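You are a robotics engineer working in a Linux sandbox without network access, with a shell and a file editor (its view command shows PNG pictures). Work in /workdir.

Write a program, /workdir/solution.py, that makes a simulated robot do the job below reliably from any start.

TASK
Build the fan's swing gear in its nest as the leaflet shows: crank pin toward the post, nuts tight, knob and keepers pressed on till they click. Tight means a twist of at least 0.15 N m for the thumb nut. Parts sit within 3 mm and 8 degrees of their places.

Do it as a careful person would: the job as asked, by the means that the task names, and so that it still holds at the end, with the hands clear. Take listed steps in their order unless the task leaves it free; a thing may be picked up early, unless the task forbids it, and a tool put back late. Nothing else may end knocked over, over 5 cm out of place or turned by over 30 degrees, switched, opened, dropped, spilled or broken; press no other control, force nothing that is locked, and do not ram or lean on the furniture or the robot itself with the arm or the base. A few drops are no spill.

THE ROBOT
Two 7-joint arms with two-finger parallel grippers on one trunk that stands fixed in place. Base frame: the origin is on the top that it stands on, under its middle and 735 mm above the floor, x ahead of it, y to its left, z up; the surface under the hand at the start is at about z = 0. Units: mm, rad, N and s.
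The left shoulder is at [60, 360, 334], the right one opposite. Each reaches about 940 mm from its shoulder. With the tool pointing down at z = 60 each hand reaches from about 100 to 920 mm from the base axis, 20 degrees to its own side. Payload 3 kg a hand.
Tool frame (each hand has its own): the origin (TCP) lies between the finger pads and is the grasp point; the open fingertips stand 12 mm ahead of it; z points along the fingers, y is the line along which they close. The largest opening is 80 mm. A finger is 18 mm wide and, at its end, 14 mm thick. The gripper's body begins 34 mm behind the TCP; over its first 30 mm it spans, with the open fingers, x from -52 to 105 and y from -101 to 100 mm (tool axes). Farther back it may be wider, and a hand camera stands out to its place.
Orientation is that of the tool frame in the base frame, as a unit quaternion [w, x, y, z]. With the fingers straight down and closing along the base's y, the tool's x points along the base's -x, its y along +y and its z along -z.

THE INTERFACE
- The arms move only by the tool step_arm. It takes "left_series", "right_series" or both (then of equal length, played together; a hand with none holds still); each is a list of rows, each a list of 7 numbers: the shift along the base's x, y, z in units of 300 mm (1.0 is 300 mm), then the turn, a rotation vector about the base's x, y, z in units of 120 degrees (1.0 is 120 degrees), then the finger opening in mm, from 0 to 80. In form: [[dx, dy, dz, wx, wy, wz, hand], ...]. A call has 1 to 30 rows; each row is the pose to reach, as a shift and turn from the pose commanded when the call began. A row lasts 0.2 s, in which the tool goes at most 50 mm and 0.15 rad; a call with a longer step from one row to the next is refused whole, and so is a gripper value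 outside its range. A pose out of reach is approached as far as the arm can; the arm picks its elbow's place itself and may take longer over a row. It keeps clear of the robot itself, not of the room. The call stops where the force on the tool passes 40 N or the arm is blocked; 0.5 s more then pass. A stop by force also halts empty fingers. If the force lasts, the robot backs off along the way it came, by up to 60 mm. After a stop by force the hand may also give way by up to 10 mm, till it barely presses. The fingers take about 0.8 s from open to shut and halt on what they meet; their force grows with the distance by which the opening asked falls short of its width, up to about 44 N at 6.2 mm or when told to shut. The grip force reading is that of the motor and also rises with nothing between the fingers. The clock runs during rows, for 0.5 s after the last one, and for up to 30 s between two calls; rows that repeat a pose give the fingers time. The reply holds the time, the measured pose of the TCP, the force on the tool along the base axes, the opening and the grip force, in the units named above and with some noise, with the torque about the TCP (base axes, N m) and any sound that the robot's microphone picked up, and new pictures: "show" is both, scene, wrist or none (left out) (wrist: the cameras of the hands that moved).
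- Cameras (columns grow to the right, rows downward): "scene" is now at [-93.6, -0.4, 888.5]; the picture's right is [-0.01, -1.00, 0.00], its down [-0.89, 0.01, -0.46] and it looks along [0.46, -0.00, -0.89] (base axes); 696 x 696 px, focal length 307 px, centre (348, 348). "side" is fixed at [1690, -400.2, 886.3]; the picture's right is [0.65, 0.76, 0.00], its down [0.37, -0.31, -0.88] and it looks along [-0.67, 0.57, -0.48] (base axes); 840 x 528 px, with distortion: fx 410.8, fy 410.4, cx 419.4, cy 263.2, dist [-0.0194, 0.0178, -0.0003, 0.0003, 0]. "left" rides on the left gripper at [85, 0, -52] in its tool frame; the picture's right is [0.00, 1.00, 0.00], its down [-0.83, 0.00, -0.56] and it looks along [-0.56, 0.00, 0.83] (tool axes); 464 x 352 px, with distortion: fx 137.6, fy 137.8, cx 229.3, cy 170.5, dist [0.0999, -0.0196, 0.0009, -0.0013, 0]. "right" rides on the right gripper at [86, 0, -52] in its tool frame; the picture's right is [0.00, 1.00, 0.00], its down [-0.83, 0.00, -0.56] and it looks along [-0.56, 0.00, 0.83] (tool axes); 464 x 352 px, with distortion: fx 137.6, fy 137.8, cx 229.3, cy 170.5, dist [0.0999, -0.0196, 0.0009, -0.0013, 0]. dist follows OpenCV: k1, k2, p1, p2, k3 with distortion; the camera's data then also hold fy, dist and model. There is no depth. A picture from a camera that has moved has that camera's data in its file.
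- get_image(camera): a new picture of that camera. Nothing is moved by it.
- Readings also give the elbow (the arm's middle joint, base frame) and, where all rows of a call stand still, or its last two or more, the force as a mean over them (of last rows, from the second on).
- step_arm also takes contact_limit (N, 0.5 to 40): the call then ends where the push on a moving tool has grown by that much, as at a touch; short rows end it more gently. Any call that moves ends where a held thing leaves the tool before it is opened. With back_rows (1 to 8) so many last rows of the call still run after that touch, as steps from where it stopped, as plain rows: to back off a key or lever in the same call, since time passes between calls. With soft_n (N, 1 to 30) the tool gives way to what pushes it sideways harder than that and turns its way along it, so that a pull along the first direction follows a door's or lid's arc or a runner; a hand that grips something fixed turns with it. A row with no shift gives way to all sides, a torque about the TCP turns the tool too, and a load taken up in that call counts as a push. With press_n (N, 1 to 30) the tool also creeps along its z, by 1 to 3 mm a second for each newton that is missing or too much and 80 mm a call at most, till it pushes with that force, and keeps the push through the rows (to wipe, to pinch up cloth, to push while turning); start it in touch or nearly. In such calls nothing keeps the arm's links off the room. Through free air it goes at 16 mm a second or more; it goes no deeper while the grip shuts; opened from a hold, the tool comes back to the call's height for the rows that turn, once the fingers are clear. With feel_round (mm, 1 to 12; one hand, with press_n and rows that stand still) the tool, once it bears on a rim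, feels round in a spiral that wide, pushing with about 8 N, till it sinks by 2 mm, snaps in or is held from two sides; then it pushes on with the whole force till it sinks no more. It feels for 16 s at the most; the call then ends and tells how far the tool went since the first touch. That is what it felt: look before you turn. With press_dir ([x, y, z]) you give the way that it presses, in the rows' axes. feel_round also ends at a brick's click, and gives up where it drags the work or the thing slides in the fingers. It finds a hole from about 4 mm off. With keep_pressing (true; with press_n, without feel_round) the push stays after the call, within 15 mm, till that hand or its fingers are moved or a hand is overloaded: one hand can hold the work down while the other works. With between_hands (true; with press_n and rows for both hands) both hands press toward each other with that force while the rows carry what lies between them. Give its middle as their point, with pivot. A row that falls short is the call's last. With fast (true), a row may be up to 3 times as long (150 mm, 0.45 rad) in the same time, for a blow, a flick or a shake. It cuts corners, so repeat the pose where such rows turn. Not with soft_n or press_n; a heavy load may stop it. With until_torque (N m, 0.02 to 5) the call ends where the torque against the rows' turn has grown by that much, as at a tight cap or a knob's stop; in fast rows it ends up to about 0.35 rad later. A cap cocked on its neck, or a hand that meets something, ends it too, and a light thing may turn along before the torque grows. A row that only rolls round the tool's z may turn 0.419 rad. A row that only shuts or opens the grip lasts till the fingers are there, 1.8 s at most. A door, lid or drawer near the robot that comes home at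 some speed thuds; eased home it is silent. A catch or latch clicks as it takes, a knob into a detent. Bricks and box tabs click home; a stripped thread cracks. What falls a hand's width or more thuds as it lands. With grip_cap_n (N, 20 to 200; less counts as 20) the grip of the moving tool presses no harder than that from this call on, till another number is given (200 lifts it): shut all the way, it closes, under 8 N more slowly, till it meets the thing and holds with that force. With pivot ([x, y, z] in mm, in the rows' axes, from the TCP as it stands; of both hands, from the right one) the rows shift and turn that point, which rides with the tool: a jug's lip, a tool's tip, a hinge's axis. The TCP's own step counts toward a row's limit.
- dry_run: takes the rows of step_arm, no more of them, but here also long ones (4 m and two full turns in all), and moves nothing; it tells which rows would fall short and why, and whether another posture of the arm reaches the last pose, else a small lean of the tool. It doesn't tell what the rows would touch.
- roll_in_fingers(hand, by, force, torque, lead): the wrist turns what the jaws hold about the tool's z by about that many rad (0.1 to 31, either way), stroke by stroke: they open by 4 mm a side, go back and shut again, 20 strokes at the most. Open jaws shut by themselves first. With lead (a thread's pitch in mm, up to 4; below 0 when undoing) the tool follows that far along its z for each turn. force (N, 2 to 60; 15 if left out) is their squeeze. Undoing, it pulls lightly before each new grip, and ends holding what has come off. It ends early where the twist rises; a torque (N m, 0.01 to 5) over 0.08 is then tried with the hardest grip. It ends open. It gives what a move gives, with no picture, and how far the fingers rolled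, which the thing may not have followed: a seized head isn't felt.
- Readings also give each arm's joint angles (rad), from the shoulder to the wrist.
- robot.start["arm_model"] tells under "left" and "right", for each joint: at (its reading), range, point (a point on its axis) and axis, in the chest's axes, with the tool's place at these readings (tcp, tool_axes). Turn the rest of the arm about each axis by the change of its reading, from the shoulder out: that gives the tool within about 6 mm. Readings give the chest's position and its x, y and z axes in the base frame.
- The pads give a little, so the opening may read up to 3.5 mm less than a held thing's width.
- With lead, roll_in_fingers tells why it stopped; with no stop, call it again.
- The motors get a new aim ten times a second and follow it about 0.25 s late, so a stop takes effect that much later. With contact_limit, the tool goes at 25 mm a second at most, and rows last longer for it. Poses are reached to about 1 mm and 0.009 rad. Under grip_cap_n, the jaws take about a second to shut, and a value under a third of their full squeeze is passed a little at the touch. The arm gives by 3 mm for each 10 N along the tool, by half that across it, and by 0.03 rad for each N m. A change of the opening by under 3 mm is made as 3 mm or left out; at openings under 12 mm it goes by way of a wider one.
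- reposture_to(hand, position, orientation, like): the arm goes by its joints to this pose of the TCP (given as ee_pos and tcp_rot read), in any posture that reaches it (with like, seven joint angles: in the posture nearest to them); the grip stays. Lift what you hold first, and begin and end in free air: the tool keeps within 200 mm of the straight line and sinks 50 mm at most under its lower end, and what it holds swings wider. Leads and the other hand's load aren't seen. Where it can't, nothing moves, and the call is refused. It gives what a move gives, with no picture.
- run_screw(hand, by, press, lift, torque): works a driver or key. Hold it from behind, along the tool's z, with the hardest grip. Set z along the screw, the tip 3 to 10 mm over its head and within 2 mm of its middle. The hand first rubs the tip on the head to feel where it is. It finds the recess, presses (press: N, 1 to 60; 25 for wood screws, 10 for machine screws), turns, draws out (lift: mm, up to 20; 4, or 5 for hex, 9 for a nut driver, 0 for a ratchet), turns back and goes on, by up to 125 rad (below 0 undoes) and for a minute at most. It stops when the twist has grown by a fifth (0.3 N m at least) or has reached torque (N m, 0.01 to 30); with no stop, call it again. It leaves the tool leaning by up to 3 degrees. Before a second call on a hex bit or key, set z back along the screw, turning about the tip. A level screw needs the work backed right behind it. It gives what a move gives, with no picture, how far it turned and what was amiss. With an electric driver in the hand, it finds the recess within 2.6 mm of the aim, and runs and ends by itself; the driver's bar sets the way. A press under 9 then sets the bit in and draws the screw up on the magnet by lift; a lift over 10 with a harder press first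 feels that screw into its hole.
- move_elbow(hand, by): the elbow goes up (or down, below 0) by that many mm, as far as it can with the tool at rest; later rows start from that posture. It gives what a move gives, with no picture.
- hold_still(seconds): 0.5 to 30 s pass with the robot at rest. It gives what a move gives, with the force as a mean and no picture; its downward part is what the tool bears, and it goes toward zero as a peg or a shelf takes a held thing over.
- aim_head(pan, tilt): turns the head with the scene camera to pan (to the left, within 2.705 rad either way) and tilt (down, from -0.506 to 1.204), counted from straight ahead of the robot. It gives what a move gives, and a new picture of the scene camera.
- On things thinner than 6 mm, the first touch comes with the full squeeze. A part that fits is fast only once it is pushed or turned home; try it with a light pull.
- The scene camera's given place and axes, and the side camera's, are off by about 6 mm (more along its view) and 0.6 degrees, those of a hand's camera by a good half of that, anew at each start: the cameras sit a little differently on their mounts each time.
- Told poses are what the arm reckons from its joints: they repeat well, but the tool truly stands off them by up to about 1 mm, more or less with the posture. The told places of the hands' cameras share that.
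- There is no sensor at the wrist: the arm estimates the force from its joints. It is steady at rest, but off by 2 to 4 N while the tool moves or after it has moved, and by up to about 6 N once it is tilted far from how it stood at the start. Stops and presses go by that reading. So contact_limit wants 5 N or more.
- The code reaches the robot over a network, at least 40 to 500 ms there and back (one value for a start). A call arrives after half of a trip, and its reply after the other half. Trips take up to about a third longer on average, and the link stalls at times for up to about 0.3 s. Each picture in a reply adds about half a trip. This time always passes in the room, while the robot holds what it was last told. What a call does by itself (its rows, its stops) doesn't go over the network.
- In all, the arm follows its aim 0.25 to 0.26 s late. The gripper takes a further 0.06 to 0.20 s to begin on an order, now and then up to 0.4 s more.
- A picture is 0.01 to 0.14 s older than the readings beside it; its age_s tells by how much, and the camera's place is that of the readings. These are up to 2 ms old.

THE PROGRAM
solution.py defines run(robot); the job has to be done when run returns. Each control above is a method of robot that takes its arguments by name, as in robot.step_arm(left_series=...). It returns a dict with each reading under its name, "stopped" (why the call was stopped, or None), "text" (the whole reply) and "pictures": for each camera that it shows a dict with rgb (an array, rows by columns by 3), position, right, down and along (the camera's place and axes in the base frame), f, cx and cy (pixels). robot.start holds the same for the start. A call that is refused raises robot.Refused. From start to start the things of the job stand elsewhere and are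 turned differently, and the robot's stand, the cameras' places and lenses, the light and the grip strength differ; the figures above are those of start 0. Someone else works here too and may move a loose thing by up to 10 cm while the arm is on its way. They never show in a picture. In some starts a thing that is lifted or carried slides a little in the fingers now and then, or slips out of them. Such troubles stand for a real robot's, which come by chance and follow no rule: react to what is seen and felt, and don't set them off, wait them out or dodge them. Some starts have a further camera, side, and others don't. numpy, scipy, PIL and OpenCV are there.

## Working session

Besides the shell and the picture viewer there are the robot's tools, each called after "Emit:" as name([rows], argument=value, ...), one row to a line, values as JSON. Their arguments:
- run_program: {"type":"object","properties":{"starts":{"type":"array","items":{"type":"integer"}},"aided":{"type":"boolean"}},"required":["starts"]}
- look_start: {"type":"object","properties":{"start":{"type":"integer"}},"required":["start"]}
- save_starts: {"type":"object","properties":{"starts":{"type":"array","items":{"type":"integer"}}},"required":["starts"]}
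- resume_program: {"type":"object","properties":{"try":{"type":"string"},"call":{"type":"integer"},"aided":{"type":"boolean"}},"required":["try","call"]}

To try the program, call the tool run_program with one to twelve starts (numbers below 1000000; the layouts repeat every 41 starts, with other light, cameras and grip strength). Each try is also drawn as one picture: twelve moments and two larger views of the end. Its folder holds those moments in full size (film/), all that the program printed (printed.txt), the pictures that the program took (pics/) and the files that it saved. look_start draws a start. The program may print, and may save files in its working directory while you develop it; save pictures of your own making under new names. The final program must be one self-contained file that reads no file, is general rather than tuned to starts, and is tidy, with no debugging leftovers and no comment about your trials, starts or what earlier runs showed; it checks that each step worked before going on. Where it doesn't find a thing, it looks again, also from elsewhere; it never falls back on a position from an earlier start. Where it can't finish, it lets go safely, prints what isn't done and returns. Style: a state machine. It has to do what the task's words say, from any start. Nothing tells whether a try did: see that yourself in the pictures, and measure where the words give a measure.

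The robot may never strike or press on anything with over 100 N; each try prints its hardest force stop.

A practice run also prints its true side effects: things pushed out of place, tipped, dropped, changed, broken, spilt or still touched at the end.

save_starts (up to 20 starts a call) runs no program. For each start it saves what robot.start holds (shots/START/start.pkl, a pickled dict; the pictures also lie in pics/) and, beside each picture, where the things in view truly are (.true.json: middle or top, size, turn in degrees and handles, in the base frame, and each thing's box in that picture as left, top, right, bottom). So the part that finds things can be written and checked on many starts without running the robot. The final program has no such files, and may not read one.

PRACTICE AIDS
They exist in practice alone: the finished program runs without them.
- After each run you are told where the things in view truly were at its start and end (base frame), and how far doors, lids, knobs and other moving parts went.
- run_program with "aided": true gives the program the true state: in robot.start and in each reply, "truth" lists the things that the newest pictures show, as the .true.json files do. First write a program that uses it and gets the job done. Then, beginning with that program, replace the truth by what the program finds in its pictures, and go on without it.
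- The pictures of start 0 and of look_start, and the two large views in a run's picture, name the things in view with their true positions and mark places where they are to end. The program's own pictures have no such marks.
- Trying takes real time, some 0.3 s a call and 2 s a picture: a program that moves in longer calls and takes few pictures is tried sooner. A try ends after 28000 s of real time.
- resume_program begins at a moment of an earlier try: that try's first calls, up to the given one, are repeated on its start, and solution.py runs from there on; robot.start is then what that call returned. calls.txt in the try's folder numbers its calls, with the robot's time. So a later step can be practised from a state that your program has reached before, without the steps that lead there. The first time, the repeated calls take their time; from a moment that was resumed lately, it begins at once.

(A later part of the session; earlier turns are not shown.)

```bash
cd /workdir; cat src/70_find.py src/75_scout.py
```

```text
# ---------------------------------------------------------------- finding a part and how it lies

Fit = namedtuple('Fit', 'score pose contrast support')
LOOKALIKES = {'grey': ('grey', 'green', 'blue', 'brass', 'any')}


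def disc(radius):
    return cv2.getStructuringElement(cv2.MORPH_ELLIPSE, (2 * int(radius) + 1,) * 2)


def spread_directions(step):
    """Rotations that point z all over the sphere, about a step apart."""
    return [rot_z(heading) @ rot_y(tilt) for tilt in np.linspace(0, np.pi, round(np.pi / step) + 1)
            for heading in np.linspace(0, 2 * np.pi, max(round(2 * np.pi * np.sin(tilt) / step), 1), endpoint=False)]


class Search:
    """The search for one kind of part among all that is known to stand on the table."""

    MARGIN = 120

    def __init__(self, cell, kind):
        self.cell, self.kind = cell, kind
        self.known = cell.things() + cell.scenery()
        self.tint, self.padded_tint = lru_cache(self.tint), lru_cache(self.padded_tint)

    def tint(self, picture):
        """The picture in the part's colour; NaN where something known could look the same."""
        colours = LOOKALIKES.get(self.kind.colour, (self.kind.colour, 'any'))
        unsure = picture.silhouette(*[body for body in self.cell.things() if body.colour in colours], holes=False)
        unsure |= picture.shadow_of([body for body in self.cell.scenery() if body.colour in colours])
        unsure = cv2.dilate(unsure, disc(2)) | ~picture.usable
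        if self.kind.colour != 'grey':
            unsure |= picture.rgb[..., 1] > 245
        return np.where(unsure, np.nan, picture.tint(self.kind.colour))

    # -- where

    def patches(self, picture, points, cell_size):
        """For a level grid of points, how much of a patch of the part's colour and size lies there."""
        pixels = picture.project(points)
        tint = self.tint(picture)[picture.indices(pixels)]
        tint[TABLE.distance(self.cell.board.inv()(points)) > 0] = np.nan
        filled = np.nan_to_num(tint, nan=1.0)
        patches = cv2.morphologyEx(filled, cv2.MORPH_TOPHAT, disc((0.8 * self.kind.girth + 4) / cell_size))
        middle, around = (cv2.GaussianBlur(patches * np.isfinite(tint), (0, 0), share * self.kind.girth / cell_size)
                          for share in (0.3, 1.0))
        return middle - around

    def level_grid(self, middle, size, cell_size):
        grid = lattice(size, size, 0, cell_size)
        return (middle + grid).reshape(round(len(grid) ** 0.5), -1, 3)

    def sightings(self, picture):
        """Places where a picture may show the part, each with a score."""
        eye = picture.camera.p
        points = self.level_grid(eye * (1, 1, 0) + UP * (self.cell.board.p[2] + 5), 280, 2)
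        score = self.patches(picture, points, 2) * ramp(np.linalg.norm(points - eye, axis=-1), 520, 200)
        peaks = (score == ndimage.maximum_filter(score, int(self.kind.shape.radius) + 5)) & (score > 0.12)
        return list(zip(score[peaks], points[peaks]))

    def meeting_point(self, pictures, near):
        """The point near a guess at which all pictures show a patch like the part, and its score."""
        found, size = [], 30 + self.kind.shape.radius
        for height in self.cell.ground(near) + np.arange(5, 75, 7):
            points = self.level_grid(near * (1, 1, 0) + UP * height, size + self.kind.girth, size / 30)
            score = np.min([self.patches(picture, points, size / 30) for picture in pictures], 0)
            score *= ramp(np.linalg.norm((points - near)[..., :2], axis=-1), size + 10, 0) ** 0.5 * (1 - height / 200)
            found.append((score.max(), points.reshape(-1, 3)[score.argmax()]))
            if len(pictures) == 1:
                break
        return max(found, key=lambda pair: pair[0])

    # -- how it lies

    def padded_tint(self, picture):
        return np.pad(np.nan_to_num(self.tint(picture), nan=0.4), self.MARGIN, constant_values=0.4)

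    def contrasts(self, picture, part, shifts):
        """For each shift, how much more of the part's colour lies inside its outline than just outside."""
        inside = picture.silhouette(part)
        if not inside.any():
            return np.zeros(len(shifts))
        x, y, w, h = cv2.boundingRect(inside)
        inside = np.pad(inside[y:y + h, x:x + w], 5)
        ring = cv2.dilate(inside, disc(3 + (w + h > 70))) - inside
        moves = picture.project(part.centre + shifts) - picture.project(part.centre)
        reach = int(min(np.abs(moves).max() + 2, self.MARGIN - 5))
        x, y = x + self.MARGIN - 5 - reach, y + self.MARGIN - 5 - reach
        window = self.padded_tint(picture)[y:y + h + 10 + 2 * reach, x:x + w + 10 + 2 * reach]
        scores = cv2.matchTemplate(window, np.float32(inside / inside.sum() - ring / ring.sum()), cv2.TM_CCORR)
        return ndimage.map_coordinates(scores, (moves + reach).T[::-1], order=1)

    def shifted_best(self, pictures, pose, shifts):
        part = Part(self.kind, pose)
        scores = np.mean([self.contrasts(picture, part, shifts) for picture in pictures], 0)
        sunk = self.cell.ground(part.centre + shifts) - part.points[:, 2].min() - shifts[:, 2]
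        scores -= 0.03 * np.maximum(sunk - 2 - BOARD_TOP * self.cell.by_the_edge(part), 0)
        return scores.max(), pose.shifted(shifts[scores.argmax()])

    def climb(self, pictures, pose, turns):
        """Turns and shifts the part for as long as its outline fits better."""
        radius = self.kind.shape.radius
        best = self.shifted_best(pictures, pose, lattice(6, 6, 6, 1) * (radius + 25) / 50)
        for turn in turns:
            for _ in range(3):
                score, pose = best
                for axis, side in product(pose.R.T[:2 + (self.kind.fits is not None)], SIDES):
                    tried = best[1].turned(rot_vec(axis * side * turn), best[1](self.kind.shape.centre))
                    best = max(best, self.shifted_best(pictures, tried, lattice(3, 3, 3, 1) * (radius + 25) / 60),
                               key=lambda pair: pair[0])
                if best[0] < score + 0.004:
                    break
        return best

    def rough_poses(self, pictures, point):
        """Poses whose outline fits: the best upright one, and the best few that lie otherwise."""
        kind, shape = self.kind, self.kind.shape
        rolls = rad(np.arange(0, 360, 20)) if kind.sides else [0.0]
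        shifts = lattice(6, 6, 4, 1) * (shape.radius + 12) / 10
        found = [self.shifted_best(pictures, Pose(point - R @ shape.centre, R), shifts)
                 for R in (tilt @ rot_z(roll) for tilt in spread_directions(rad(45 if kind.sides else 22.5)) for roll in rolls)]
        upright = max(found[:len(rolls)], key=lambda pair: pair[0])[1]
        starts = []
        for _, pose in sorted(found, key=lambda pair: -pair[0]):
            if len(starts) < 4 and all(abs(pose.axis @ other.axis) < 0.88 for other in starts):
                starts.append(pose)
        poses = [self.climb(pictures, upright, [])[1]] + [self.climb(pictures, pose, rad([12, 6, 3]))[1] for pose in starts]
        flips = [np.eye(3), rot_y(np.pi)] + [rot_z(np.pi), rot_z(np.pi) @ rot_y(np.pi)] * bool(kind.sides)
        return [pose @ Pose().turned(flip, shape.centre) for pose in poses for flip in flips]

    def edge_evidence(self, pictures, pose, shifts):
        scores = [picture.edge_match(Part(self.kind, pose), shifts, self.known) for picture in pictures]
        return np.mean(scores, 0) / len(self.kind.shape.creases[0])

    def polished(self, pictures, pose, tilt=0.08):
        """Fits the edges, starting from a rough pose."""
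        kind, nowhere = self.kind, np.zeros((1, 3))
        shifts = lattice(3, 3, 3, 1) * (kind.shape.radius + 40) / 70
        pose = pose.shifted(shifts[self.edge_evidence(pictures, pose, shifts).argmax()])
        turn = 0.08 * (kind.fits is not None or (tilt == 0 and abs(pose.axis[2]) < 0.99))
        pose, support = fit_body(Part(kind, pose), pictures, (1.5, 1.5, 1.5, tilt, tilt, turn), self.known,
                                 pose.R if tilt else np.eye(3))
        contrast, evidence = self.shifted_best(pictures, pose, nowhere)[0], self.edge_evidence(pictures, pose, nowhere)[0]
        bonus = 0.12 if self.cell.by_the_edge(Part(kind, pose)) else 0.3
        return Fit(contrast + 2 * evidence + bonus * (tilt == 0), pose, contrast, support)

    def resting_poses(self, fits):
        """The poses to be expected near those that were fitted: level, lying on the ground, or in the part's holder."""
        parts = [Part(self.kind, fit.pose) for fit in fits]
        poses = [part.pose.turned(rot_vec(np.cross(part.pose.axis, UP)), part.centre)
                 for part in parts if angle_between(part.pose.axis, UP) < rad(20)][:1]
        for part in parts[:3]:
            pose = part.laid_down()
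            if angle_between(pose.axis, part.pose.axis) < rad(12) and pose.axis[2] < 0.95:
                poses.append(pose)
        if self.kind.home is not None:
            holder = Part(self.kind, self.cell.board @ self.kind.home)
            poses += [holder.pose] * bool(holder.distance(parts[0].centre) < 10)
        return [Pose(pose.p, rot_z(pose.yaw)) if pose.axis[2] > 0.9 else pose for pose in poses]

    def with_pin_found(self, pictures, pose):
        """The crank turned about its axis till its pin meets the pictures."""
        pin, shifts = Shape(CRANK.shape.solids[-1]), lattice(0.5, 0.5, 0.5, 0.5)
        poses = [pose @ Pose(R=rot_z(turn)) for turn in rad(np.arange(0, 360, 6))]
        return max(poses, key=lambda turned: sum(
            picture.edge_match(Body(pin, turned), shifts, [Part(CRANK, turned)]) for picture in pictures).max())

    def best_fit(self, pictures, point):
        """How the part most likely lies near a point."""
        fits = sorted((self.polished(pictures, pose) for pose in self.rough_poses(pictures, point)), key=lambda fit: -fit.score)
        fit = max(fits[:1] + [self.polished(pictures, pose, 0) for pose in self.resting_poses(fits)], key=lambda fit: fit.score)
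        if self.kind is CRANK:
            fit = self.polished(pictures, self.with_pin_found(pictures, fit.pose), 0.03 * (fit.pose.axis[2] < 0.9999))
        if self.kind.two_ended and fit.pose.axis[2] < 0:
            fit = fit._replace(pose=fit.pose @ self.kind.flip)
        return fit


# ---------------------------------------------------------------- keeping a map of the loose parts

# Large parts come first, so that no small one is seen in a corner of them.
SEARCH_ORDER = [LID, CRANK, SHAFT, LINK, SPINDLE, IDLER, WORM_GEAR, NUT, AXLE, KEEPER, KNOB, SPRING]
NEAR_SPOTS = [(70, 330), (70, 120), (70, -180), (70, -380), (-130, -170), (-130, -400)]
FAR_SPOTS = [(0, -560), (-280, -130), (-280, 130), (-130, 100), (-130, 330), (0, 470)]
SHINY = (SPRING, SPINDLE, SHAFT, AXLE)


class Scout:
    """Finds the parts that are not on the map, and checks those that are."""

    def __init__(self, cell):
        self.cell = cell
        self.random = np.random.default_rng(0)

    def missing(self):
        wanted = Counter(kind for kind, _ in STEPS)
        wanted.subtract(part.kind for part in self.cell.loose + self.cell.fitted)
        return [kind for kind in SEARCH_ORDER for _ in range(wanted[kind])]

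    def close_up(self, kind, point, earlier):
        """One more picture of a place, with the hand above any part whose place is not known."""
        floor = max([LOOK_HEIGHT] + [BOARD_TOP + 15 + other.height for other in self.missing()])
        distance = max(80, 2.2 * kind.shape.radius + 30)
        return self.cell.look_at(point, distance, rad(45 if earlier else 10), CLOSE_SIGHT, floor, unlike=earlier)

    def near(self, part):
        """Where a part is, as close pictures show it within some mm of its place on the map, and how clearly."""
        pictures, others = [], self.cell.things(part)
        shifts, spread = lattice(3, 3, 8, 1) + 4 * UP, (1, 1, 1, 0.03, 0.03, 0.03 * (part.kind.fits is not None))
        for _ in range(3):
            pictures.append(self.close_up(part.kind, part.centre, pictures))
            if len(pictures) > 1:
                shift = shifts[sum(picture.edge_match(part, shifts, others, 2) for picture in pictures).argmax()]
                fits = [fit_body(Part(part.kind, pose), pictures, spread, others, reaches=(2.5, 2, 1.5, 1.5))
                        for pose in (part.pose, part.pose.shifted(shift))]
                pose, support = fits[int(fits[1][1] > fits[0][1] + 0.03)]
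                found = Part(part.kind, pose)
                dev('  near seat', found.centre - part.centre, np.degrees(rot_log(pose.R @ part.pose.R.T)), round(support, 2), 'TRUE', [(t[0] - part.centre, t[1:]) for t in true(pictures[-1], part.kind)])  #DEV
                if support > 0.3 and found.lies_at(part.pose):
                    break
        return found, support

    def settled(self, part):
        """A part that all but lies on the ground is laid on it. A round one that has fallen has its y made level."""
        if part.pose.axis[2] < 0.95 and angle_between(part.laid_down().axis, part.pose.axis) < rad(6):
            part.pose = part.laid_down()
        if part.kind.fits is None and abs(part.pose.axis[2]) < 0.999:
            part.pose = part.pose @ Pose(R=rot_z(np.arctan2(part.pose.R[2, 1], part.pose.R[2, 0])))
        gap = (part.points[:, 2] - self.cell.ground(part.points)).min()
        if abs(gap) < 2.5:
            part.pose = part.pose.raised(-gap)
        return part

    def inspect(self, kind, point):
        """Looks closely at a place, and maps the part if it is there. Returns whether it is."""
        search, pictures = Search(self.cell, kind), []
        for _ in range(3):
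            pictures.append(self.close_up(kind, point, pictures))
            score, point = search.meeting_point(pictures[-2:], point)
            dev('  inspect', kind.name, point, round(score, 2))  #DEV
            if score < 0.1:
                return False
            if len(pictures) > 1:
                fit = search.best_fit(pictures, point)
                dev('  fit', kind.name, Part(kind, fit.pose).centre, fit.pose.axis, round(np.degrees(fit.pose.yaw)), np.round(fit[::2] + fit[3:], 2), true(pictures[-1], kind))  #DEV
                if fit.contrast > (0.3 if kind in SHINY else 0.5) and fit.support > 0.35:
                    self.cell.loose.append(self.settled(Part(kind, fit.pose)))
                    return True
        return False

    def follow_up(self, kind, views, rejected):
        """Inspects the likeliest places at which some pictures show a kind of part."""
        search, tries = Search(self.cell, kind), 0
        for score, point in sorted((seen for view in views for seen in search.sightings(view)), key=lambda seen: -seen[0]):
            if tries < 3 and all(np.linalg.norm(point - old) > 30 for old in rejected):
                dev('  sighting', kind.name, point, round(score, 2))  #DEV
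                tries += 1
                try:
                    if self.inspect(kind, point):
                        return
                except NoView:
                    pass
                rejected.append(point)

    def survey(self, around=None):
        """Looks over the table in widening rounds till no part is missing, first round a point if one is given."""
        cell, rejected = self.cell, defaultdict(list)
        rounds = [[cell.board((*spot, 0)) for spot in spots] for spots in (NEAR_SPOTS, FAR_SPOTS, NEAR_SPOTS)]
        if around is not None:
            rounds.insert(0, [vec(*around[:2], cell.board.p[2])])
        for spots in rounds:
            if self.missing():
                views = [cell.look_at(spot + self.random.normal(0, 10, 3) * (1, 1, 0), 150, rad(28)) for spot in spots]
                for kind in self.missing():
                    self.follow_up(kind, views, rejected[kind])
```

```bash
cd /workdir; cat src/80_plan.py
```

```text
# ---------------------------------------------------------------- choosing a grip

HEADINGS = rad(np.arange(0, 360, 10))
LEANS = rad(np.arange(-180, 180, 7.5))
# How far ahead of the TCP the grip point lies, how far the grip is moved up the part, and what that costs.
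DEPTHS = [(6.0, 0.0, 0.0), (3.0, 0.0, 0.3), (8.5, 0.0, 0.6), (7.0, 4.0, 1.2)]
FACE_DEPTHS = [(6.0, 1.5), (10.0, 2.0), (14.0, 3.0)]
DETOUR, SPARE, MOST_DROP = 2.0, 2.0, 8.0


class Grip:
    """The tool's pose in a part's frame. twin is the grip with which a round part goes down just the same."""

    def __init__(self, pose, width, cost, twin=None):
        self.pose, self.width, self.cost, self.twin = pose, width, cost, twin or self
        self.wide, self.narrow = round(min(width + 11, 80)), round(max(width + 6, 13))


# A part is picked with a hand and a grip, and goes to its seat or down on the board for a new grip.
Plan = namedtuple('Plan', 'part hand grip opening pick_posture goal place_posture to_seat')


@lru_cache(None)
def grips_on(kind):
    """The grips across a part and, if it is round and short, those on its two faces."""
    plain = []
    places = [(kind.grip, kind.width, 0)] + [(z * UP, width, SPARE) for z, width in kind.spare]
    for (point, width, extra), lean, (ahead, up, cost) in product(places, LEANS, DEPTHS):
        tool = tool_pose(point + up * np.sign(np.cos(lean)) * UP, 0, lean)
        plain.append(Grip(tool.shifted(-ahead * tool.axis), width, cost + extra))
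    if kind.fits is None and kind.height < 30:
        for side, (ahead, cost) in product(SIDES, FACE_DEPTHS):
            tool = Pose(kind.shape.centre, rot_vec(vec(side * np.pi / 2, 0, 0)))
            plain.append(Grip(tool.shifted(-ahead * tool.axis), kind.height, cost))
    grips = [Grip(grip.pose.turned(rot_z(heading), kind.grip), grip.width, grip.cost, grip if kind.fits is None else None)
             for grip, heading in product(plain, HEADINGS if kind.sides is None else rad(kind.sides))]
    return grips + [Grip(kind.flip @ grip.pose, grip.width, grip.cost, grip.twin) for grip in grips if kind.two_ended]


def bite(kind, grip):
    """How far the pads lie on the part, in mm along the tool's x and z taken together."""
    pad = lattice(9, 0, 9, 0.5) + (0, grip.width / 2 - 0.4, FINGERTIP - 9)
    touching = pad[(kind.shape.distance(grip.pose([pad, pad * (1, -1, 1)])) < 0).all(0)]
    return np.linalg.norm(np.ptp(touching, axis=0)) if len(touching) else 0.0


@lru_cache(None)
def drawn_back(kind, grip, shift):
    """A grip moved by a shift in the tool's frame, with a cost for the hold that this loses."""
    moved = Grip(grip.pose @ Pose(shift), grip.width, 0)
    hold = bite(kind, moved)
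    moved.cost = grip.cost + 0.5 + 8 / hold if hold > 3 else np.inf
    return moved


def attitude(hand, tool):
    """A first guess at how awkward a tool pose is; infinite for one that is out of the question."""
    slant, roll = angle_between(tool.axis, -UP), abs(tool.R[2, 1])
    if slant > rad(68) or roll > 0.5:
        return np.inf
    return 2.2 * slant + 3 * roll + 0.15 * abs(wrap(tool_yaw(tool) - HANDY_YAW[hand]))


class Planner:
    """Searches the hands, and the ways to grip a part, for the move with the most room."""

    def __init__(self, cell, part, seat, shunned, others=None):
        self.cell, self.part, self.kind, self.seat, self.shunned = cell, part, part.kind, seat, shunned
        self.others = others or cell.things(part)
        self.picking = lru_cache(None)(self.picking)

    @cached_property
    def grips(self):
        """The grips on the part. On one that has fallen over they are raised where the fingers would meet the ground."""
        part, grips = self.part, []
        for grip in grips_on(self.kind):
            tool = part.pose @ grip.pose
            if attitude('left', tool) < np.inf:
                tips = tool(fingertips(grip.wide))
                lack = (self.cell.ground(tips) + 1 - tips[:, 2]).max()
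                if lack > 0.15 and part.pose.axis[2] < 0.7:
                    upward = tool.R[2] * (1, 0, 1)
                    shift = (lack * upward / (upward @ upward)).round(1)
                    twin = drawn_back(self.kind, grip.twin, tuple(shift))
                    grip = Grip(grip.pose @ Pose(shift), grip.width, twin.cost, twin)
                grips.append(grip)
        return grips

    def access(self, hand, grip, pose, opening, bodies, margin=0.0):
        """The cost of having the hand on a part at a pose, and the posture above it; None if it cannot be."""
        tool = pose @ grip.pose
        crowding = self.cell.crowding(tool, opening, bodies, margin)
        if crowding is None:
            return None
        lowest = min(tool(hand_points(opening))[:, 2].min(), Part(self.kind, pose).points[:, 2].min())
        found = self.cell.arms[hand].posture_for(tool, SAFE_HEIGHT - lowest)
        return found and (crowding + 0.5 * found[0], found[1])

    def failures(self, hand, tool):
        """How often a pick much like this one was tried before."""
        return sum(hand == old_hand and np.linalg.norm(tool.p - old.p) < 30 and np.trace(tool.R @ old.R.T) > 2.75
                   for old_hand, old in self.shunned)

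    def picking(self, hand, grip):
        """The cost of taking the part with a grip, the opening for that and the posture above it; or None."""
        def reach(opening):
            found = self.access(hand, grip, self.part.pose, opening, self.others + [self.part], 2.5)
            return found and (found[0], (opening, found[1]))

        found = cheapest([(0, grip.wide), (1.5, grip.narrow)], reach)
        if found:
            eye = (self.part.pose @ grip.pose).raised(20)(self.cell.lenses[hand].on_tool.p)
            return found[0] + 1.5 * any(body.hides(self.part.centre[None], eye)[0] for body in self.others), found[1]

    def placing(self, hand, grip, goals):
        """The best of some (cost, pose of the part): its cost, the pose and the posture above it; or None."""
        def reach(pose):
            found = self.access(hand, grip, pose, grip.narrow, self.others)
            return found and (found[0], (pose, found[1]))
        return cheapest([(cost + attitude(hand, pose @ grip.pose), pose) for cost, pose in goals], reach)

    def search(self, goals, to_seat):
        """The best plan with its cost, or None. goals(grip) lists (cost, pose of the part)."""
        goals = lru_cache(None)(goals)

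        @lru_cache(None)
        def least(hand, grip):
            return min((cost + attitude(hand, pose @ grip.pose) for cost, pose in goals(grip)), default=np.inf)

        @lru_cache(None)
        def placing(hand, grip):
            return self.placing(hand, grip, goals(grip))

        def complete(option):
            hand, grip = option
            start = self.picking(hand, grip)
            end = start and placing(hand, grip.twin)
            if end:
                goal = end[1][0] @ grip.twin.pose @ grip.pose.inv()
                return start[0] + end[0] - least(hand, grip.twin), Plan(self.part, hand, grip, *start[1], goal, end[1][1], to_seat)

        options = []
        for hand, grip in product(HANDS, self.grips):
            tool = self.part.pose @ grip.pose
            cost = attitude(hand, tool) + grip.cost + 0.1 * (hand != self.cell.active)
            if cost < np.inf:
                options.append((cost + 2 * self.failures(hand, tool) + least(hand, grip.twin), (hand, grip)))
        return cheapest(options, complete)

    def to_seat(self):
        """A plan to fit the part. One that can stand is gripped from above, and a nut right along its axis."""
        slant = rad(1 if self.kind is NUT else 50 if self.kind.tilt == 0 else 180)
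        turns = HEADINGS if self.kind.fits is None else rad(self.kind.fits)
        goals = [(0.0, self.seat @ Pose(R=rot_z(turn))) for turn in turns]
        return self.search(lambda grip: goals if angle_between(grip.pose.axis, -UP) <= slant else [], True)

    def goals_at(self, spot, grip):
        """The ways to put the part down at a spot, the cheaper the nearer they are to how it should rest.

        One that cannot stand is easiest to take up again with its top toward the robot.
        """
        goals = []
        for lean in rad(np.arange(-60, 61, 7.5)):
            tool = tool_pose((0, 0, 0), 0, lean)
            part = Part(self.kind, tool @ grip.pose.inv())
            bottom = part.points[:, 2].min()
            drop = max(bottom - tool(hand_corners(grip.narrow))[:, 2].min() + 1.2, 0)
            pose = part.pose.shifted(spot - part.centre * (1, 1, 0) + UP * (drop - bottom))
            tilt = np.arccos(np.clip(abs(pose.axis[2]) if self.kind.two_ended else pose.axis[2], -1, 1))
            if drop < MOST_DROP:
                cost = DETOUR + 10 * abs(tilt - self.kind.tilt) + 0.4 * drop
                goals += [(cost, pose.turned(rot_z(turn), spot)) for turn in HEADINGS[::3]]
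        return [(cost + self.kind.tilt * (1 + pose.axis[0]), pose) for cost, pose in goals]

    def can_be_fitted_from(self, spot):
        """Whether a part that cannot stand could go to its seat from where it would lie at a spot."""
        lying = Part(self.kind, Pose(R=rot_y(-self.kind.tilt)))
        lying.pose = lying.laid_down()
        lying.pose = lying.pose.shifted(spot - (*lying.centre[:2], lying.points[:, 2].min()))
        return Planner(self.cell, lying, self.seat, [], self.others).to_seat() is not None

    def open_spots(self):
        """Yields places on the board with much room round them, far enough apart to be worth trying each."""
        points = self.cell.board(lattice(130, 300, 0, 10))
        room = np.min([body.distance(points + 4 * UP) for body in self.others], 0)
        from_foot = np.hypot(points[:, 0] - SHOULDER[0], np.abs(points[:, 1]) + SHOULDER[1])
        from_edge = 160 - np.abs(points[:, 0] - self.cell.board.p[0])
        cost = np.linalg.norm(points - self.part.centre, axis=1) / 20 - np.minimum(from_foot, 320) / 5
        cost -= np.minimum(room, 60) + np.minimum(from_edge, 60) / 2
        spots = []
        for point in points[cost.argsort()]:
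            if len(spots) < 12 and all(np.linalg.norm(point - spot) > 70 for spot in spots):
                spots.append(point)
                if self.kind.tilt == 0 or self.can_be_fitted_from(point):
                    yield point

    def to_open_board(self):
        """A plan to put the part down so that it can be gripped in a better way."""
        return best_of(self.search(partial(self.goals_at, spot), False) for spot in islice(self.open_spots(), 2))

    def put_aside(self, plan):
        """A plan under way, changed so that the part goes down on the board."""
        for spot in self.open_spots():
            found = self.placing(plan.hand, plan.grip, self.goals_at(spot, plan.grip))
            if found:
                return plan._replace(goal=found[1][0], place_posture=found[1][1], to_seat=False)
        raise Trouble(f'no room to put the {self.kind.name} down')
```

```bash
cd /workdir; cat src/90_job.py
```

```text
# ---------------------------------------------------------------- the job

CALIBRATION_VIEWS = rad([(-30, 41, 28), (45, 11, 28), (100, 45, 10), (165, 26, 40)])
NUT_PITCH, NUT_TRAVEL, NUT_TCP, NUT_OPENING = 1.0, 6.05, 15.0, 36
NUT_LEAD = NUT_PITCH / (2 * np.pi)
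TIGHT, TOO_TIGHT = 0.17, 0.6
STROKES = (2.0, 0.12, 0.12, 0.12, 0.12, 0.12, 0.12)
PUSHES = (15, 22, 30)
PIN_GRIP = vec(CRANK_THROW, 0, 57 + FINGERTIP)
BOSS = Shape(Cylinder(10.9, 45, 49.5))
PIN, CAPPED_PIN = Shape(CRANK.shape.solids[-1]), Shape(Cylinder(6.5, 54.3, 65.3, (CRANK_THROW, 0)))
CRANK_STEP, LINK_STEP, KEEPER_STEP = ([kind for kind, _ in STEPS].index(kind) for kind in (CRANK, LINK, KEEPER))
GLARE = 0.68
MOST_SETBACKS = 12


class Job:
    """The state machine. Each state is a method that returns the next state."""

    def __init__(self, robot):
        self.robot, self.cell = robot, Cell(robot)
        self.scout = Scout(self.cell)
        self.calibrated = self.tight = False
        self.step = self.setbacks = self.blocks = self.proud = 0
        self.shunned = []
        self.part = self.plan = self.held = self.goal = self.last_seen = None

    def run(self):
        state = self.find_case
        while state:
            try:
                state = state()
            except (Trouble, self.robot.Refused, ValueError, IndexError, cv2.error) as trouble:
                print(f'Step {self.step + 1}: {trouble}')
                self.setbacks += 1
                state = self.recover
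            if state and self.setbacks > MOST_SETBACKS:
                state = self.give_up()

    @property
    def kind(self):
        return STEPS[self.step][0]

    @property
    def seat(self):
        return self.cell.case.pose @ STEPS[self.step][1]

    @property
    def arm(self):
        return self.cell.arms[self.cell.active]

    # -- getting to know the table

    def find_case(self):
        cell = self.cell
        for hand, slant in product(HANDS, rad([25, 10])):
            if cell.find_case(cell.look_at(cell.board((0, 0, 10)), 300, slant + 0.05 * self.setbacks, hands=[hand])):
                return self.calibrate
        raise Trouble('the gear case is not to be seen')

    def calibrate(self):
        cell = self.cell
        pictures = [cell.look_at(cell.board((0, -10, 25)), 150, slant, sight, hands=[hand], yaw=yaw * MIRROR[hand][1])
                    for hand in HANDS for yaw, slant, sight in CALIBRATION_VIEWS]
        support = cell.calibrate(pictures)
        dev('  calibrated', round(support, 2), cell.board.p, np.degrees(cell.board.yaw))  #DEV
        if support < 0.45:
            raise Trouble('the pictures of the gear case do not agree')
        self.calibrated = True
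        cell.loose = [Part(kind, cell.board @ kind.home) for kind, _ in STEPS if kind.home is not None]
        return self.survey

    def survey(self):
        """Maps the parts that are missing. One that is nowhere on the table may have fallen into its seat."""
        cell = self.cell
        self.scout.survey(self.last_seen)
        if any(part.kind is self.kind for part in cell.loose):
            return self.choose
        self.setbacks += 1
        if self.setbacks > 3:
            cell.loose = []
        self.part, self.goal = Part(self.kind, self.seat), self.seat
        cell.fitted.append(self.part)
        return self.verify

    def lose_track(self):
        """Takes the part off the map, to be looked for again."""
        cell, self.last_seen = self.cell, self.part.centre
        cell.loose, cell.fitted = ([part for part in parts if part is not self.part] for parts in (cell.loose, cell.fitted))
        self.part = self.held = None

    def next_step(self):
        self.step, self.setbacks, self.shunned, self.tight = self.step + 1, 0, [], False
        self.part = self.last_seen = None
        return self.true_crank if self.step in (LINK_STEP, KEEPER_STEP, len(STEPS)) else self.choose

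    # -- picking

    def choose(self):
        cell = self.cell
        if self.step == len(STEPS):
            return self.finish if self.all_clicked() else self.press_on_top
        planners = [Planner(cell, part, self.seat, self.shunned) for part in cell.loose if part.kind is self.kind]
        if not planners:
            return self.survey
        found = best_of(planner.to_seat() for planner in planners)
        if found is None or (self.shunned and found[0] > 5):
            found = best_of([found, *(planner.to_open_board() for planner in planners)])
        if found is None:
            self.part = planners[0].part
            raise Trouble(f'no grip on the {self.kind.name}')
        self.plan, self.part, self.blocks = found[1], found[1].part, 0
        dev('  plan', round(found[0], 2), self.plan.to_seat, self.plan.hand, dt(self.part.pose @ self.plan.grip.pose), '->', dt(self.plan.goal @ self.plan.grip.pose))  #DEV
        return self.approach

    def approach(self):
        """Stops just above the part and checks that it still lies as mapped."""
        cell, part, grip = self.cell, self.part, self.plan.grip
        tool = part.pose @ grip.pose
        self.shunned.append((self.plan.hand, tool))
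        cell.travel(self.plan.hand, self.plan.pick_posture)
        above = max(part.points[:, 2].max(), cell.board.p[2] + 12) + 7 - tool(hand_corners(self.plan.opening))[:, 2].min()
        self.arm.come_down(tool, above, opening=self.plan.opening, contact_limit=14)
        picture = cell.photo(cell.active)
        lying = abs(part.pose.axis[2]) < 0.9
        spread = (0.7, 0.7, 0, 0, 0, 0.02) if lying and part.kind is not SHAFT else (2, 2, 0.5, 0, 0, 0.05 * (lying or part.kind.fits is not None))
        pose, support = fit_body(part, [picture], spread, cell.things(part))
        dev('  near', pose.p - part.pose.p, np.degrees(rot_log(pose.R @ part.pose.R.T)), round(support, 2), Part(part.kind, pose).centre, true(picture, part.kind))  #DEV
        if support < 0.33 or np.linalg.norm(pose(part.shape.centre) - part.centre) > 2.5 + 0.5 * self.setbacks:
            raise Trouble(f'the {part.kind.name} is not where it was')
        part.pose = pose
        self.arm.go((pose @ grip.pose).raised(above))
        return self.grip

    def grip(self):
        cell, arm, part, grip = self.cell, self.arm, self.part, self.plan.grip
        tool = part.pose @ grip.pose
        tips = tool(fingertips(self.plan.opening))
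        if part.pose.axis[2] < 0.7 and (tips[:, 2] - cell.ground(tips)).min() < 1.5:
            arm.move(tool.raised(-4), 1, hold=1, contact_limit=6)
            dev('  touched', arm.tool.p - tool.p, arm.force)  #DEV
        else:
            arm.move(tool, 5, hold=1, contact_limit=10)
        if arm.aim.p[2] > tool.p[2] + 2:
            raise Trouble('the fingers met something on the way down')
        arm.set_opening(0)
        dev('  width', arm.width, arm.force, arm.tool.p - (part.pose @ grip.pose).p)  #DEV
        self.check_grip()
        held = arm.tool.inv() @ part.pose
        self.held = held.shifted(-held(grip.pose.p) * (0, 1, 0))
        cell.loose.remove(part)
        arm.load = self.held(part.shape.creases[0][::5])
        self.in_hand(cell.photo(arm.hand))  #DEV
        return self.carry

    def in_hand(self, picture):  #DEV
        part = Part(self.kind, picture.tool @ self.held)  #DEV
        dev('  in hand TRUE', [((t[0] - part.centre) @ picture.tool.R, t[1:]) for t in true(picture, part.kind) if np.linalg.norm(t[0] - part.centre) < 25])  #DEV

    def grips_part(self):
        return abs(self.arm.width - self.plan.grip.width + 1) < 2.5

    def check_grip(self):
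        if not self.grips_part():
            raise Trouble(f'the fingers do not hold the {self.kind.name}')

    def carry(self):
        self.cell.travel(self.plan.hand, self.plan.place_posture)
        self.check_grip()
        self.goal = self.plan.goal
        self.arm.come_down(self.goal @ self.held.inv(), self.kind.entry + 8 if self.plan.to_seat else 20, contact_limit=12)
        return self.align if self.plan.to_seat else self.set_down

    def let_go(self):
        arm = self.arm
        self.part.pose, self.held = arm.tool @ self.held, None
        arm.load = np.zeros((0, 3))
        arm.set_opening(self.plan.grip.narrow)

    def lower_to_board(self):
        self.arm.move(self.goal.raised(-1) @ self.held.inv(), 2, hold=1, contact_limit=6)
        self.let_go()
        self.arm.rise()

    def set_down(self):
        """Puts the part on the board, to be picked again in a better way."""
        self.setbacks, self.shunned = self.setbacks + 1, []
        self.lower_to_board()
        self.lose_track()
        self.scout.inspect(self.kind, self.last_seen)
        return self.choose

    # -- fitting

    def align(self):
        """Brings the part right over its seat, by a picture that shows both."""
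        cell, arm, part = self.cell, self.arm, self.part
        in_case = cell.case.pose.inv() @ self.plan.goal
        for _ in range(3):
            self.check_grip()
            picture = cell.photo(arm.hand)
            part.pose = picture.tool @ self.held
            self.in_hand(picture)  #DEV
            case, support = fit_body(cell.case, [picture], (1, 1, 1, 0.003, 0.003, 0.003), [part, *cell.fitted],
                                     reaches=(3, 2, 1.5, 1.5))
            self.goal = case @ in_case
            dev('  case', case.p - cell.case.pose.p, round(support, 2), 'error', self.goal.p - part.pose.p, np.degrees(rot_log(self.goal.R @ part.pose.R.T)))  #DEV
            if np.linalg.norm((self.goal.p - part.pose.p)[:2]) < 0.4:
                break
            arm.go(self.goal.raised(self.kind.entry + 4) @ part.pose.inv() @ arm.aim, hold=1)
        return self.insert

    def offset(self):
        """How far the part in the hand is from its seat."""
        return self.arm.tool.p - (self.goal @ self.held.inv()).p

    def straighten(self):
        """Takes back most of a sideways drift, so that nothing is left leaning."""
        drift = self.offset() * (1, 1, 0)
        self.arm.move(self.arm.aim.shifted(-unit(drift) * max(np.linalg.norm(drift) - 0.7, 0)), 1, hold=1)

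    def insert(self):
        """Lowers the part till it bears. A few mm may be left over where it has slid down in the fingers."""
        arm, kind = self.arm, self.kind
        arm.move(arm.aim.raised(-self.offset()[2] - 2), 2, hold=1, contact_limit=7)
        dev('  short by', round(self.offset()[2], 2), self.offset()[:2], arm.force)  #DEV
        self.check_grip()
        if self.offset()[2] > kind.proud + 1.5:
            arm.press(10, 2, feel_round=3 + 2 * self.blocks)
            dev('  felt, short by', round(self.offset()[2], 2), self.offset()[:2], arm.force, extra(self.cell.reply))  #DEV
            self.check_grip()
            if self.offset()[2] > max(kind.proud + 3.5, 5.5):
                raise Trouble(f'the {kind.name} does not go in')
            self.straighten()
        return {NUT: self.screw, KNOB: self.press, KEEPER: self.press}.get(kind, self.release)

    def leave_in_seat(self):
        self.part.pose, self.held = self.goal, None
        self.arm.load = np.zeros((0, 3))
        self.cell.fitted.append(self.part)

    def release(self):
        self.leave_in_seat()
        self.arm.set_opening(self.plan.grip.narrow)
        return self.verify

    def screw(self):
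        """Runs the nut down its stud. The hand drifts as it rolls, so it is set right between the runs."""
        if self.held is None:
            self.cell.hover(self.goal.p + NUT_TCP * UP, HEADINGS, self.proud, NUT_OPENING)
        else:
            self.leave_in_seat()
            self.proud = NUT_TRAVEL
        arm = self.arm
        for _ in range(4):
            rolled, tight = arm.roll(float(np.clip(self.proud / NUT_LEAD + 2, 3, 31)), 0.2, NUT_PITCH)
            self.proud -= rolled * NUT_LEAD
            dev('  rolled', rolled, tight, arm.tool.p - self.goal.p)  #DEV
            tool = tool_pose(self.goal.p + (NUT_TCP + max(self.proud, 0)) * UP, tool_yaw(arm.aim))
            arm.move(tool, 3, hold=1, opening=NUT_OPENING, contact_limit=10)
            if self.proud < (1 if tight else 0):
                break
        return self.tighten

    def tighten(self):
        """Turns the nut on with the full grip. Its twist is read at rest, as the drop when the fingers let go."""
        arm, stud = self.arm, self.goal.p
        for stroke in 3 * STROKES:
            if stroke == max(STROKES):
                arm.wind_back(sum(STROKES) + 0.3, stud)
            arm.set_opening(0)
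            if abs(arm.width - NUT.width + 1) > 2.5:
                raise Trouble('the fingers do not hold the nut')
            arm.turn(-stroke, stud, until_torque=TOO_TIGHT)
            loaded = arm.twist
            dev('  twist', stroke, round(loaded, 3), arm.width, arm.reading('finger_force'), arm.tool.p - stud, arm.q[6])  #DEV
            arm.set_opening(NUT_OPENING)
            dev('    drop', round(loaded - arm.twist, 3))  #DEV
            self.tight = loaded - arm.twist > TIGHT
            if self.tight:
                return self.verify
        raise Trouble('the nut does not get tight')

    def push_fits(self):
        """The push-on parts that are on their pins, or being put there, the latest first."""
        parts = self.cell.fitted + [self.part] * (self.held is not None)
        return [part for part in reversed(parts) if part.kind in (KNOB, KEEPER)]

    def all_clicked(self):
        return self.cell.clicked >= len(self.push_fits())

    def push_till_click(self, forces):
        """Pushes harder and harder, and then eases off. A force of None is the most that the arm gives."""
        arm = self.arm
        for force in forces:
            if not self.all_clicked():
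                if force:
                    arm.press(force, 8)
                else:
                    arm.move(arm.aim.raised(-18), 2, hold=1)
                dev('  pressed', force, arm.tool.p - self.goal.p, arm.force, extra(self.cell.reply)[1:])  #DEV
        arm.press(7, 6)
        dev('  eased', arm.tool.p - self.goal.p, arm.force)  #DEV

    def press(self):
        self.push_till_click(PUSHES)
        self.straighten()
        return self.release

    def press_on_top(self):
        """Presses with the shut fingertips on the parts of which one has not clicked."""
        self.setbacks += 1
        for part in self.push_fits():
            if not self.all_clicked():
                top = self.cell.hover(part.pose((0, 0, part.kind.height + FINGERTIP)), HEADINGS, part.kind.proud + 6, 0)
                self.arm.move(top.raised(-2), 2, hold=1, contact_limit=7)
                dev('  touch', self.arm.tool.p - top.p)  #DEV
                self.push_till_click((*PUSHES, None))
        if not self.all_clicked() and self.setbacks > 2:
            print('No click was heard, though the knob and keepers were pressed as hard as the arm can.')
            self.cell.clicked = len(self.push_fits())
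        return self.verify if self.part else self.true_crank

    def verify(self):
        """Looks whether the part sits in its seat, and decides what is still to be done with it."""
        part, kind = self.part, self.kind
        found, support = self.scout.near(part)
        seated = support > 0.3 and found.lies_at(part.pose)
        on_pin = support > 0.3 and np.linalg.norm((found.centre - part.centre)[:2]) < 2.5
        if kind is NUT and on_pin and not (seated and self.tight):
            self.setbacks, self.proud = self.setbacks + 1, max(found.centre[2] - part.centre[2], 0)
            return self.screw
        if kind in (KNOB, KEEPER) and on_pin:
            return self.next_step if self.all_clicked() else self.press_on_top
        if seated and (self.tight or not kind.proud):
            return self.next_step
        print(f'Step {self.step + 1}: the {kind.name} is not in its seat')
        self.lose_track()
        self.setbacks, self.tight = self.setbacks + 1, False
        if support > 0.45:
            self.cell.loose.append(found)
        return self.survey

    # -- the crank's turn

    def crank_turn(self, picture, pin, span):
        """How doubtful a picture of the crank is, the pose of its boss, and the turn of the pin from there.

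        Glare on the lid makes it as bright as the boss, and then the edges mislead.
        """
        cell, crank = self.cell, self.cell.fitted[CRANK_STEP]
        others = [body for body in cell.things(crank) if body.distance(crank.pose((CRANK_THROW, 0, 62))) > 0]
        seat = cell.case.pose @ STEPS[CRANK_STEP][1]
        boss, boss_support = fit_body(Body(BOSS, seat), [picture], (1.5, 1.5, 0.3, 0, 0, 0), others + [Body(pin, seat)], reaches=(3, 2, 1.5, 1.5))
        on_boss, on_lid = (np.median(picture.sample(picture.project(boss(circle(radius, (0, 0, 49.5))[0])))) for radius in (9, 15))
        turns = rad(np.arange(-span, span + 1, 3))
        shifts = rot_z(turns) @ (CRANK_THROW * seat.R[:, 0]) - CRANK_THROW * seat.R[:, 0]
        turn = turns[picture.edge_match(Body(pin, boss), shifts, others).argmax()]
        pose, support = fit_body(Body(pin, boss @ Pose(R=rot_z(turn))), [picture], (0.2, 1, 0.3, 0, 0, 0), others,
                                 boss.R @ rot_z(turn), (2, 1.5, 1.5))
        x, y, _ = boss.inv()(pose((CRANK_THROW, 0, 0)))
        dev('  crank', np.degrees(turn), np.degrees(np.arctan2(y, x)).round(1), boss.p - seat.p, round(boss_support, 2), round(support, 2), round(on_lid / on_boss, 2), true(picture, CRANK))  #DEV
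        doubt = 2 * (min(support, boss_support) < 0.3) + on_lid / on_boss
        return doubt, boss, np.arctan2(y, x)

    def true_crank(self):
        """Checks that the crank pin still points at the post, and turns the crank back if not."""
        cell, seat = self.cell, self.cell.case.pose @ STEPS[CRANK_STEP][1]
        pin, span = CAPPED_PIN if self.step > KEEPER_STEP else PIN, 45 if self.step > LINK_STEP else 180
        for _ in range(4):
            views = []
            for side in (0, np.pi):
                if not views or views[0][0] > GLARE:
                    tool = cell.hover(seat(PIN_GRIP), [seat.yaw + side], 16, 30)
                    views.append(self.crank_turn(cell.photo(cell.active), pin, span))
            doubt, boss, turn = min(views, key=lambda view: view[0])
            if doubt > 2 or abs(turn) < rad(3 if doubt < GLARE else 9):
                return self.choose
            self.turn_crank(tool, boss, turn)
        print('The crank pin may not point quite at the post.')
        return self.choose

    def turn_crank(self, tool, crank, turn):
        """Takes the pin between the fingertips and moves it round toward the post."""
        arm, stroke = self.arm, np.clip(turn, -0.7, 0.7)
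        at_pin = Pose(crank(rot_z(turn) @ PIN_GRIP), rot_z(stroke) @ tool.R)
        arm.go(at_pin.raised(16))
        arm.go(at_pin, 4, hold=1, contact_limit=8)
        arm.set_opening(0)
        arm.turn(-stroke, crank.p)
        arm.set_opening(30)

    # -- the end, and setbacks

    def finish(self):
        for arm in self.cell.arms.values():
            arm.withdraw()
        print('The swing gear is built.')

    def put_aside(self):
        self.part.pose = self.arm.tool @ self.held
        self.plan = Planner(self.cell, self.part, self.seat, []).put_aside(self.plan)

    def recover(self):
        """Gets the hand clear, and goes on from what it still holds."""
        if not self.calibrated:
            return self.find_case
        if self.held is not None and self.grips_part():
            self.arm.rise()
            self.blocks += 1
            if self.blocks > 1:
                self.put_aside()
            return self.carry
        if self.held is not None:
            self.let_go()
        self.arm.set_opening(max(self.arm.opening, self.arm.width + 8))
        self.arm.rise()
        if self.part in self.cell.fitted:
            return self.verify
        if self.part is not None:
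            self.lose_track()
        return self.survey if self.step < len(STEPS) else self.finish

    def give_up(self):
        """Puts down what the hand holds, clears the table and says what is left."""
        with suppress(Trouble, self.robot.Refused):
            if self.held is not None and self.grips_part():
                self.arm.rise()
                self.put_aside()
                self.carry()
                self.lower_to_board()
        for arm in self.cell.arms.values():
            with suppress(Trouble, self.robot.Refused):
                arm.set_opening(max(arm.opening, arm.width + 8))
                arm.withdraw()
        print('Not done:', ', '.join(kind.name for kind, _ in STEPS[self.step:]) or 'the last check')
```

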